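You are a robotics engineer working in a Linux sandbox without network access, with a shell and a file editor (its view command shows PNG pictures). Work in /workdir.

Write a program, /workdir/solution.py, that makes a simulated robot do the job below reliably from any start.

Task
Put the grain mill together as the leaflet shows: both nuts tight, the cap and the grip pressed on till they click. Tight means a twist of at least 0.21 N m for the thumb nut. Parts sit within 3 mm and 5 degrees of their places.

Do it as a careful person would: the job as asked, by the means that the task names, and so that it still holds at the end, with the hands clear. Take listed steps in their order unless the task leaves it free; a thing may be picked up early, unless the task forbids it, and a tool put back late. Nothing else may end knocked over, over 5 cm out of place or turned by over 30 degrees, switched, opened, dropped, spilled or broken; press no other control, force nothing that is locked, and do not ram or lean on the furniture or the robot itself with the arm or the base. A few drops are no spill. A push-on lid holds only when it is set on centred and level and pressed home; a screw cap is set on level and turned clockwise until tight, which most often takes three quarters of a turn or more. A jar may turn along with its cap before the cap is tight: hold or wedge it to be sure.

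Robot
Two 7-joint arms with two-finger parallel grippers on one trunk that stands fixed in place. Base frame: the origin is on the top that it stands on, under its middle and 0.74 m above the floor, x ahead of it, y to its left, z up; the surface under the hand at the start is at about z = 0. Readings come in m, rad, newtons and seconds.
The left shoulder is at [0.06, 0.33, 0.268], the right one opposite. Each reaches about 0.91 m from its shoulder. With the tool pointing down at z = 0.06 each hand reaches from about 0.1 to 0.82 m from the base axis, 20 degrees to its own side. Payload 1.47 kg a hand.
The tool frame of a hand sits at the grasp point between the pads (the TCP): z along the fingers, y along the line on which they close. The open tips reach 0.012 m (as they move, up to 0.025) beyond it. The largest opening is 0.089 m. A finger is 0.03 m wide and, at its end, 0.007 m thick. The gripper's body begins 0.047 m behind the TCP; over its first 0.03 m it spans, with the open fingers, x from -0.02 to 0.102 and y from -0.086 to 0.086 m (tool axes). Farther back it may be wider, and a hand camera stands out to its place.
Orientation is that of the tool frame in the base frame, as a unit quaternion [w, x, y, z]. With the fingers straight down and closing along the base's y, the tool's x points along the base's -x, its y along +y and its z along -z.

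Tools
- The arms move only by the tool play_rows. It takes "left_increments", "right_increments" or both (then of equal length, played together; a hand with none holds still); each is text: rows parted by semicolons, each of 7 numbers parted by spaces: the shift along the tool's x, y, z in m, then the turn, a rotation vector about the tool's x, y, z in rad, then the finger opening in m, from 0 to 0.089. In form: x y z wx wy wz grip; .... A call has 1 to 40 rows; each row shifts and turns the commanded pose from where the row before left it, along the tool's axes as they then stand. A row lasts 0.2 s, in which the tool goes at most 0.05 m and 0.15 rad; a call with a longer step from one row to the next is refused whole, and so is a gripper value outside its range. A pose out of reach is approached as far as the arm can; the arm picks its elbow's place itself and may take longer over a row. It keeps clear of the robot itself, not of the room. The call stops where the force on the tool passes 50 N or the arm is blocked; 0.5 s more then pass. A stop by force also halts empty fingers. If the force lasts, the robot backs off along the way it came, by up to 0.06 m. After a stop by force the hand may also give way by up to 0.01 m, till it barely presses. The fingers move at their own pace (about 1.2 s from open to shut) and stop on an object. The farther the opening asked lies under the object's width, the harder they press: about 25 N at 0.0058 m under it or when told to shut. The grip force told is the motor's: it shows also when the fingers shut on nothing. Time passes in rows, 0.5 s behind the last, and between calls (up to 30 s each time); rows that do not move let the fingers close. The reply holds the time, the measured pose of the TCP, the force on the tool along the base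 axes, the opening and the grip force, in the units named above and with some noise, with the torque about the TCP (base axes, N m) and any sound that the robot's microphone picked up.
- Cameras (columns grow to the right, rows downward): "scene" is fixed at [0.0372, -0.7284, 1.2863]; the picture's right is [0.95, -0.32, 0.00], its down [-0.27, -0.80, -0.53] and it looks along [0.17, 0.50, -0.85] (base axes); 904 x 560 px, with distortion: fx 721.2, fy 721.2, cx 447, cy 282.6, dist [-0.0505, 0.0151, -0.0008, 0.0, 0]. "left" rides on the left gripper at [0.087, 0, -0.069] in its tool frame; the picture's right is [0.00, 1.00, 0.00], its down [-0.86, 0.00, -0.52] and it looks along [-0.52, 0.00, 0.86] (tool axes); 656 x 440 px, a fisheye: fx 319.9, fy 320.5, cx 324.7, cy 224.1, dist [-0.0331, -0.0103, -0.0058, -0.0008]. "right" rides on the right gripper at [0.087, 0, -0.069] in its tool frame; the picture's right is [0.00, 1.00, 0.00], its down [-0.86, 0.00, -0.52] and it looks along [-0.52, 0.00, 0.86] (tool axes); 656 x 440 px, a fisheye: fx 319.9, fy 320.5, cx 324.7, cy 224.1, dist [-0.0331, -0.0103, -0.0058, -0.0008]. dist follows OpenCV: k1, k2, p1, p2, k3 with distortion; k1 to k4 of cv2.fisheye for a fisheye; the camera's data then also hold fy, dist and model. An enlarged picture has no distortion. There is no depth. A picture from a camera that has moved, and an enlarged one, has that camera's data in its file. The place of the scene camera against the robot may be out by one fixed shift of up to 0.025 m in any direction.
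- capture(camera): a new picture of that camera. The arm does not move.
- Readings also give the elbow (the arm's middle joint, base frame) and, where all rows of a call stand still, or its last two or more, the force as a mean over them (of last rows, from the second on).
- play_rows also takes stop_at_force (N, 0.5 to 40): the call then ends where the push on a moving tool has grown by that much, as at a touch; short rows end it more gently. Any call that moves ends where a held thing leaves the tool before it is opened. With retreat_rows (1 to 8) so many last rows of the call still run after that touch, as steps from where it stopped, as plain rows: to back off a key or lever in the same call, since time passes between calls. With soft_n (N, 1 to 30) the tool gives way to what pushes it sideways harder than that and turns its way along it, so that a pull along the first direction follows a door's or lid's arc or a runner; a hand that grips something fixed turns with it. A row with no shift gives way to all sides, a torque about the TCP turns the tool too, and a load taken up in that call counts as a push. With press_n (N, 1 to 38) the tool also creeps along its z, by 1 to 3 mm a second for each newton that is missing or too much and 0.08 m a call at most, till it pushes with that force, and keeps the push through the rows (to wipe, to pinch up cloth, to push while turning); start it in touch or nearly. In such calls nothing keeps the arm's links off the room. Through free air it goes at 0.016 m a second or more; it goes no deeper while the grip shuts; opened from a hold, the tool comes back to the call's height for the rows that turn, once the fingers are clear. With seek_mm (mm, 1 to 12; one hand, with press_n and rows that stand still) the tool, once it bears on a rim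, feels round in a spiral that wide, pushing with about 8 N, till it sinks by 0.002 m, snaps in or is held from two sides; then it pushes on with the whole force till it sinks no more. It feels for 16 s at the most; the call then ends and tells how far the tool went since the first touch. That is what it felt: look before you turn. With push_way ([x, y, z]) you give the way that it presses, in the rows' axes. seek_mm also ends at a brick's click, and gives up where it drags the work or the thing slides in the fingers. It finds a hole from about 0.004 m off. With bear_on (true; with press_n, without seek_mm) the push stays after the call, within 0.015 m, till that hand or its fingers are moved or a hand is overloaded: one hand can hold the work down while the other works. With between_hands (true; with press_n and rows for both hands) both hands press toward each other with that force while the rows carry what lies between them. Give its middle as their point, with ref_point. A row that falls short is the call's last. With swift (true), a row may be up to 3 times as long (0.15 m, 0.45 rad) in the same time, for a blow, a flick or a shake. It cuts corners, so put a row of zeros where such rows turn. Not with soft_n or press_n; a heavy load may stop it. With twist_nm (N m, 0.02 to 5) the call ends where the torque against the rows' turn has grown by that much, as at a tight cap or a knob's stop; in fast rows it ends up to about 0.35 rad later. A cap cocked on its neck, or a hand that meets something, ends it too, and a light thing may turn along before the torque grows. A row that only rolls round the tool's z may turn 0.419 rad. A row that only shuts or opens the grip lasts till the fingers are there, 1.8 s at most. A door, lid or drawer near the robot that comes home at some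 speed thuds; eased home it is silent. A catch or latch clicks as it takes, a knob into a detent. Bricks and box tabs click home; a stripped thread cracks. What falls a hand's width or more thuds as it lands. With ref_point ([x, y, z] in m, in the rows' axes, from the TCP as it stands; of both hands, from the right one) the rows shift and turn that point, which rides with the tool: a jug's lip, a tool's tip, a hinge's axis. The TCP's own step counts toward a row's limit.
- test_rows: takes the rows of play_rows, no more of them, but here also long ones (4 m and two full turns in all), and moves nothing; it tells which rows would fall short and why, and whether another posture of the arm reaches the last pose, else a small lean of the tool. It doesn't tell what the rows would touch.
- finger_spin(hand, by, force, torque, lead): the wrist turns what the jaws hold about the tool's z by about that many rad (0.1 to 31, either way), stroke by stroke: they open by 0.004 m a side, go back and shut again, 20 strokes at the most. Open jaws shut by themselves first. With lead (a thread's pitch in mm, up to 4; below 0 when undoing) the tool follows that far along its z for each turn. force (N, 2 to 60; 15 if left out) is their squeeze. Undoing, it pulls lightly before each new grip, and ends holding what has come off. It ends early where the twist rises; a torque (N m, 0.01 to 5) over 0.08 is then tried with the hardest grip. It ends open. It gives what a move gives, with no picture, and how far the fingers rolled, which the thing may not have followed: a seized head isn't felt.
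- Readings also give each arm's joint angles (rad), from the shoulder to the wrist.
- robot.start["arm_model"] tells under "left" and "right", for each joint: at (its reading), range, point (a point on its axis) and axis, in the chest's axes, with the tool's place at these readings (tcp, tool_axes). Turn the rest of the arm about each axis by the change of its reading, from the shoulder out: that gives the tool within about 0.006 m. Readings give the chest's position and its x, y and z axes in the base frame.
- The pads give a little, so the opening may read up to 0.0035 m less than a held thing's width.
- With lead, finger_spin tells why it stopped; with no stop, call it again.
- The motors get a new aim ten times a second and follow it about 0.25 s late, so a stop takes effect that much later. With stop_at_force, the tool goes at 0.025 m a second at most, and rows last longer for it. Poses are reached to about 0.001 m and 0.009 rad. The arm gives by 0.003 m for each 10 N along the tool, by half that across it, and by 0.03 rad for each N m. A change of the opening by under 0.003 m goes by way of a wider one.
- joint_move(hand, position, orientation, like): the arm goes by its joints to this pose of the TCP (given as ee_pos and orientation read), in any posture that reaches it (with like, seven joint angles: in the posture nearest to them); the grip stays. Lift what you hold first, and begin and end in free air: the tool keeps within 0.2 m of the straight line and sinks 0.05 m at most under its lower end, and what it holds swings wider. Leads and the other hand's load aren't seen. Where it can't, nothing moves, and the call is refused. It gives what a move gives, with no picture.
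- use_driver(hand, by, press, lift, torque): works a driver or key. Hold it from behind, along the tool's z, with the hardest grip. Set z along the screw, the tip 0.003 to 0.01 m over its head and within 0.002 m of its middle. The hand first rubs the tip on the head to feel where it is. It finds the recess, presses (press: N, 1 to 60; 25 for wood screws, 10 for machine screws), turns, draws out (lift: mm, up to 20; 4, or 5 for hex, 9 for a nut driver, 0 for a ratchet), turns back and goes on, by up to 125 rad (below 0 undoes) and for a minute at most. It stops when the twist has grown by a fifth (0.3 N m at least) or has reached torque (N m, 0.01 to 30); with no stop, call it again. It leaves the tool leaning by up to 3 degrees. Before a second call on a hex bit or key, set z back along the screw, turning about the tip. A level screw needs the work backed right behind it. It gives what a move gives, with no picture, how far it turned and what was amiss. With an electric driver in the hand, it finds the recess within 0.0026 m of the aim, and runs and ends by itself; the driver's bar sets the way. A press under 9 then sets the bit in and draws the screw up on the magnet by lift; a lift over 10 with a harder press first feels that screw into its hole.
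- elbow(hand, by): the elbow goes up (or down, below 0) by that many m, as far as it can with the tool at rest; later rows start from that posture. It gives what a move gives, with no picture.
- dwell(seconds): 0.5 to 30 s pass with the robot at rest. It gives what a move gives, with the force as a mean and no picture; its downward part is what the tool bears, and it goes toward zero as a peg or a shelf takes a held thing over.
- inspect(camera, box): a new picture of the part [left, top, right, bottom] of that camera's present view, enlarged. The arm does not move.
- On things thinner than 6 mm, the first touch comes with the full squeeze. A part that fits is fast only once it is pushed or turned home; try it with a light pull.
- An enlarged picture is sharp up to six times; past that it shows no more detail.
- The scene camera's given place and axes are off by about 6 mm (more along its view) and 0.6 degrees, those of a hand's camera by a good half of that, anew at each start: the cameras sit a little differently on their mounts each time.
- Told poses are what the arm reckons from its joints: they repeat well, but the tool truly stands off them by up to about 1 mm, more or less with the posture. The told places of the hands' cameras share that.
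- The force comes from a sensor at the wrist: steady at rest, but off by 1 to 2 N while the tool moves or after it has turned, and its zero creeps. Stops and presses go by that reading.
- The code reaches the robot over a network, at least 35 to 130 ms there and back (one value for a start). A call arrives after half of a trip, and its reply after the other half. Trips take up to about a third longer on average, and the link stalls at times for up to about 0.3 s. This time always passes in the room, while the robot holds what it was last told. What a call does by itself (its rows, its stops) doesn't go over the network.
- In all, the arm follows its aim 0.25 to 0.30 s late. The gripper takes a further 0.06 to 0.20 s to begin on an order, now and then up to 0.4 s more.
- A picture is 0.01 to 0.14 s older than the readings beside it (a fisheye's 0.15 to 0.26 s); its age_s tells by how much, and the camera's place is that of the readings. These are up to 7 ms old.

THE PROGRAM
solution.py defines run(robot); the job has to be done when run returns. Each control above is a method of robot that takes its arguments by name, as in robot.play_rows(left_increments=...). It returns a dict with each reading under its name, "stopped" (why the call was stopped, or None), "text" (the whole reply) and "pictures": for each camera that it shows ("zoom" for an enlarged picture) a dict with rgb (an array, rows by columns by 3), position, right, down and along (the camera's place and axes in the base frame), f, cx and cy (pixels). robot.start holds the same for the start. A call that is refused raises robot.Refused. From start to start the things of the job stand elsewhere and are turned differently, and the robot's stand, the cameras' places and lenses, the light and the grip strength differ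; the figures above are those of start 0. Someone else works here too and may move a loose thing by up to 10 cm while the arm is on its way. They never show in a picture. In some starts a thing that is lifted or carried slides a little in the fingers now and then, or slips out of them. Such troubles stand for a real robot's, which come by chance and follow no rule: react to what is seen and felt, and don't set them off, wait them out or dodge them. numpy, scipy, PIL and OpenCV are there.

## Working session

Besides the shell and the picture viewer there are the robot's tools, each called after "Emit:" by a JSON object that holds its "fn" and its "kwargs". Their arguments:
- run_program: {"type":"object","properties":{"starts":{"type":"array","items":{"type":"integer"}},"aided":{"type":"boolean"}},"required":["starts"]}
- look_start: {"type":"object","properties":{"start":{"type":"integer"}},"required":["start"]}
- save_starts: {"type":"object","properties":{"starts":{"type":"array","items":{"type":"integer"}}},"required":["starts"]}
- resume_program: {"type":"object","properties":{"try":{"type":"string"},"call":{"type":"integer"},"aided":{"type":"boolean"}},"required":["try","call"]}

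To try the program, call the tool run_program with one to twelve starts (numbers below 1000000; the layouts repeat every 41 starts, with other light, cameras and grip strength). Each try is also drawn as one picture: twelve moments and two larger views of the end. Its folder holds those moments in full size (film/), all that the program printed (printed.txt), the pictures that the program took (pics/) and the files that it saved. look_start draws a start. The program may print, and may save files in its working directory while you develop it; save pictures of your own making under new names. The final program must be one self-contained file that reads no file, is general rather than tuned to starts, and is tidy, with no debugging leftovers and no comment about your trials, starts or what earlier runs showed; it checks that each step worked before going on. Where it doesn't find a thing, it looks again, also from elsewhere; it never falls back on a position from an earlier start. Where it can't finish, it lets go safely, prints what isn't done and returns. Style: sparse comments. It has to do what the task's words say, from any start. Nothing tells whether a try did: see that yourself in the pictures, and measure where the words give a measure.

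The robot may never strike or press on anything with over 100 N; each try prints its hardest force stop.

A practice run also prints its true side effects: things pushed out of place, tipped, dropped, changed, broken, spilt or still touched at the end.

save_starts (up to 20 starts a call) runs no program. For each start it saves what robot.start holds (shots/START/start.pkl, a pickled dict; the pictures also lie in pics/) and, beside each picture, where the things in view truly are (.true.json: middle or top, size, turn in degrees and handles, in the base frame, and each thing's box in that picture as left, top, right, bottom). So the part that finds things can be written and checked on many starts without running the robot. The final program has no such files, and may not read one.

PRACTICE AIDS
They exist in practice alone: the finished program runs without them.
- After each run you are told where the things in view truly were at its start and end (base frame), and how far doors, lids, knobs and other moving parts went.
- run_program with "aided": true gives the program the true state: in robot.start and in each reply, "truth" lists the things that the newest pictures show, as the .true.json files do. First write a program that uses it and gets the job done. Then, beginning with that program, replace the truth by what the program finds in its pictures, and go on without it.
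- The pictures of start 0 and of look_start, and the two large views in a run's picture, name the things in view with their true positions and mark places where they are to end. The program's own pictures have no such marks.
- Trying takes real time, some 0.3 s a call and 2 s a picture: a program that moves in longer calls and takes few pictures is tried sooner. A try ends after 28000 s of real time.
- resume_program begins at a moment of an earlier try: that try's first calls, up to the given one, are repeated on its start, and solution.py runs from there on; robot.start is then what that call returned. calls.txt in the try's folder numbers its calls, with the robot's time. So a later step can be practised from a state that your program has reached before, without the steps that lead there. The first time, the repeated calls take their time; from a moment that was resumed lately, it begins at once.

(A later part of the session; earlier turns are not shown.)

View /workdir/tmp/a.png

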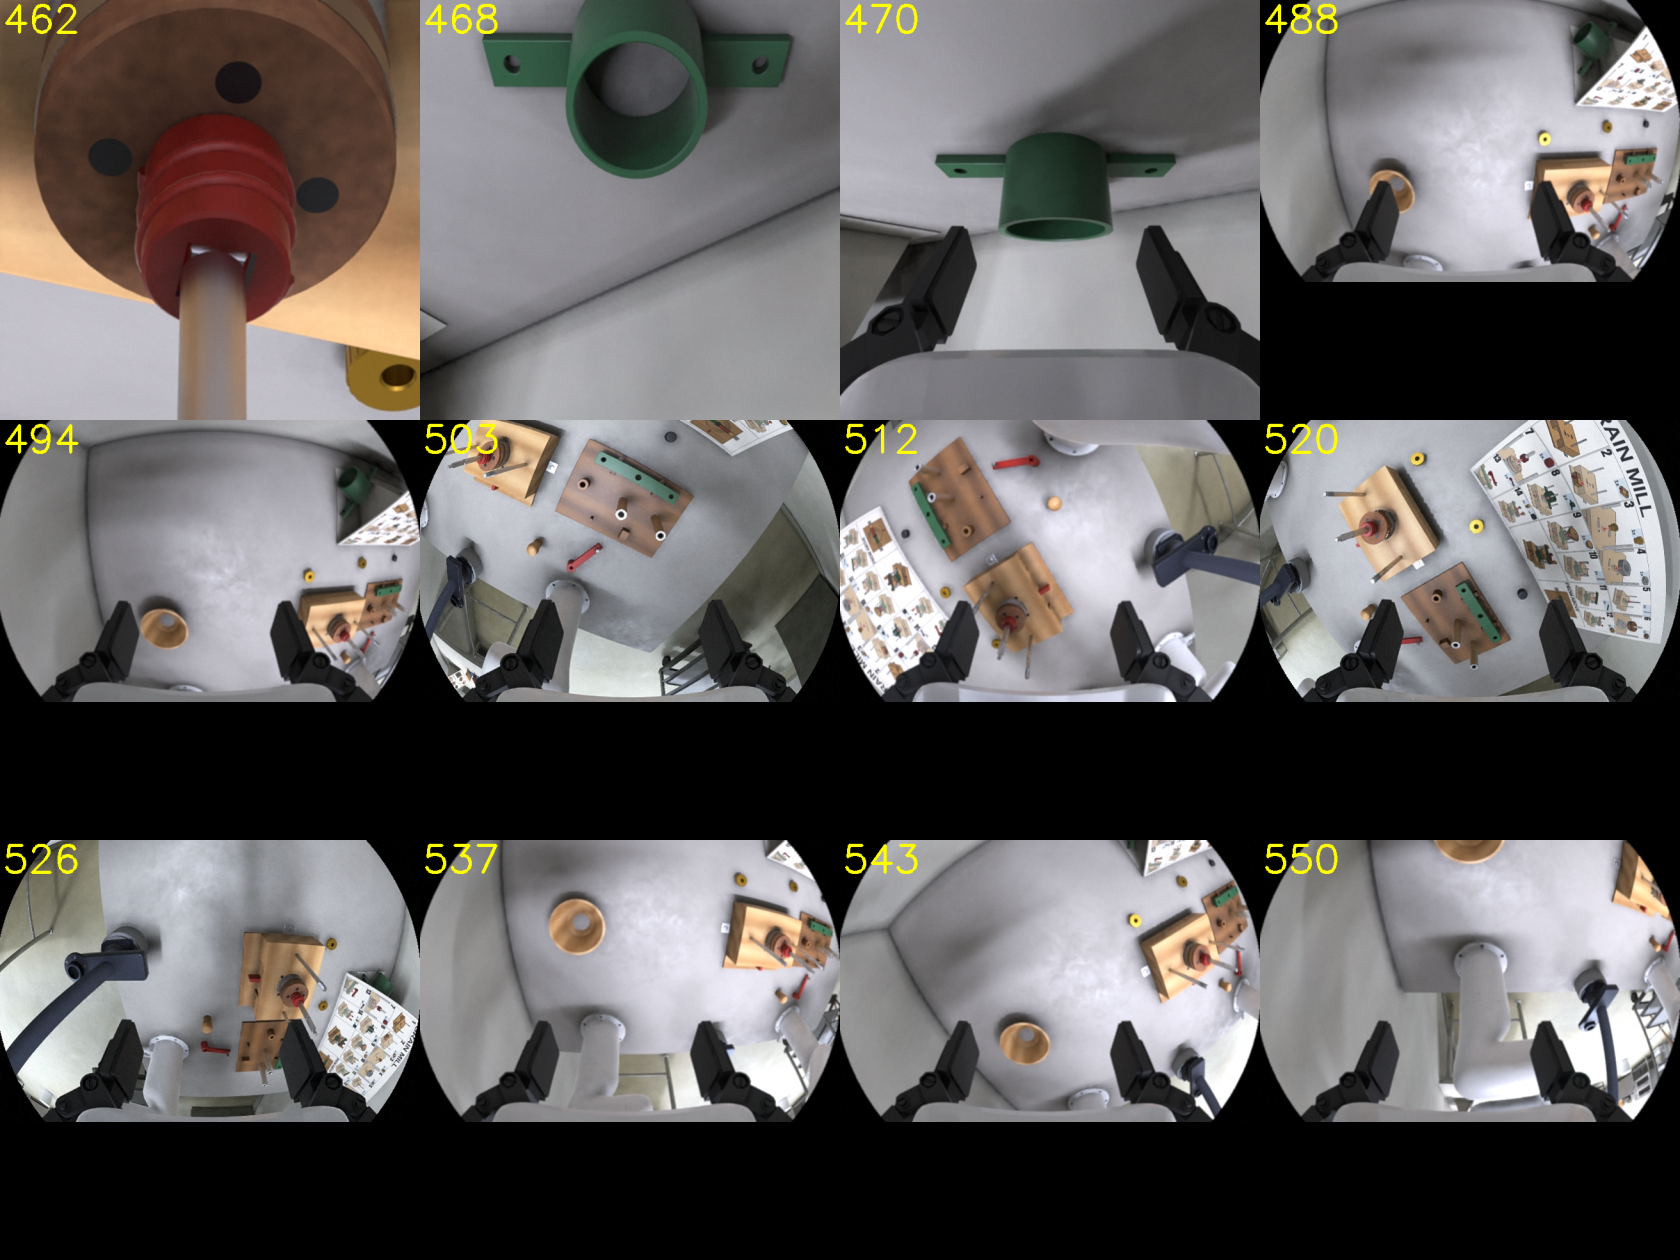

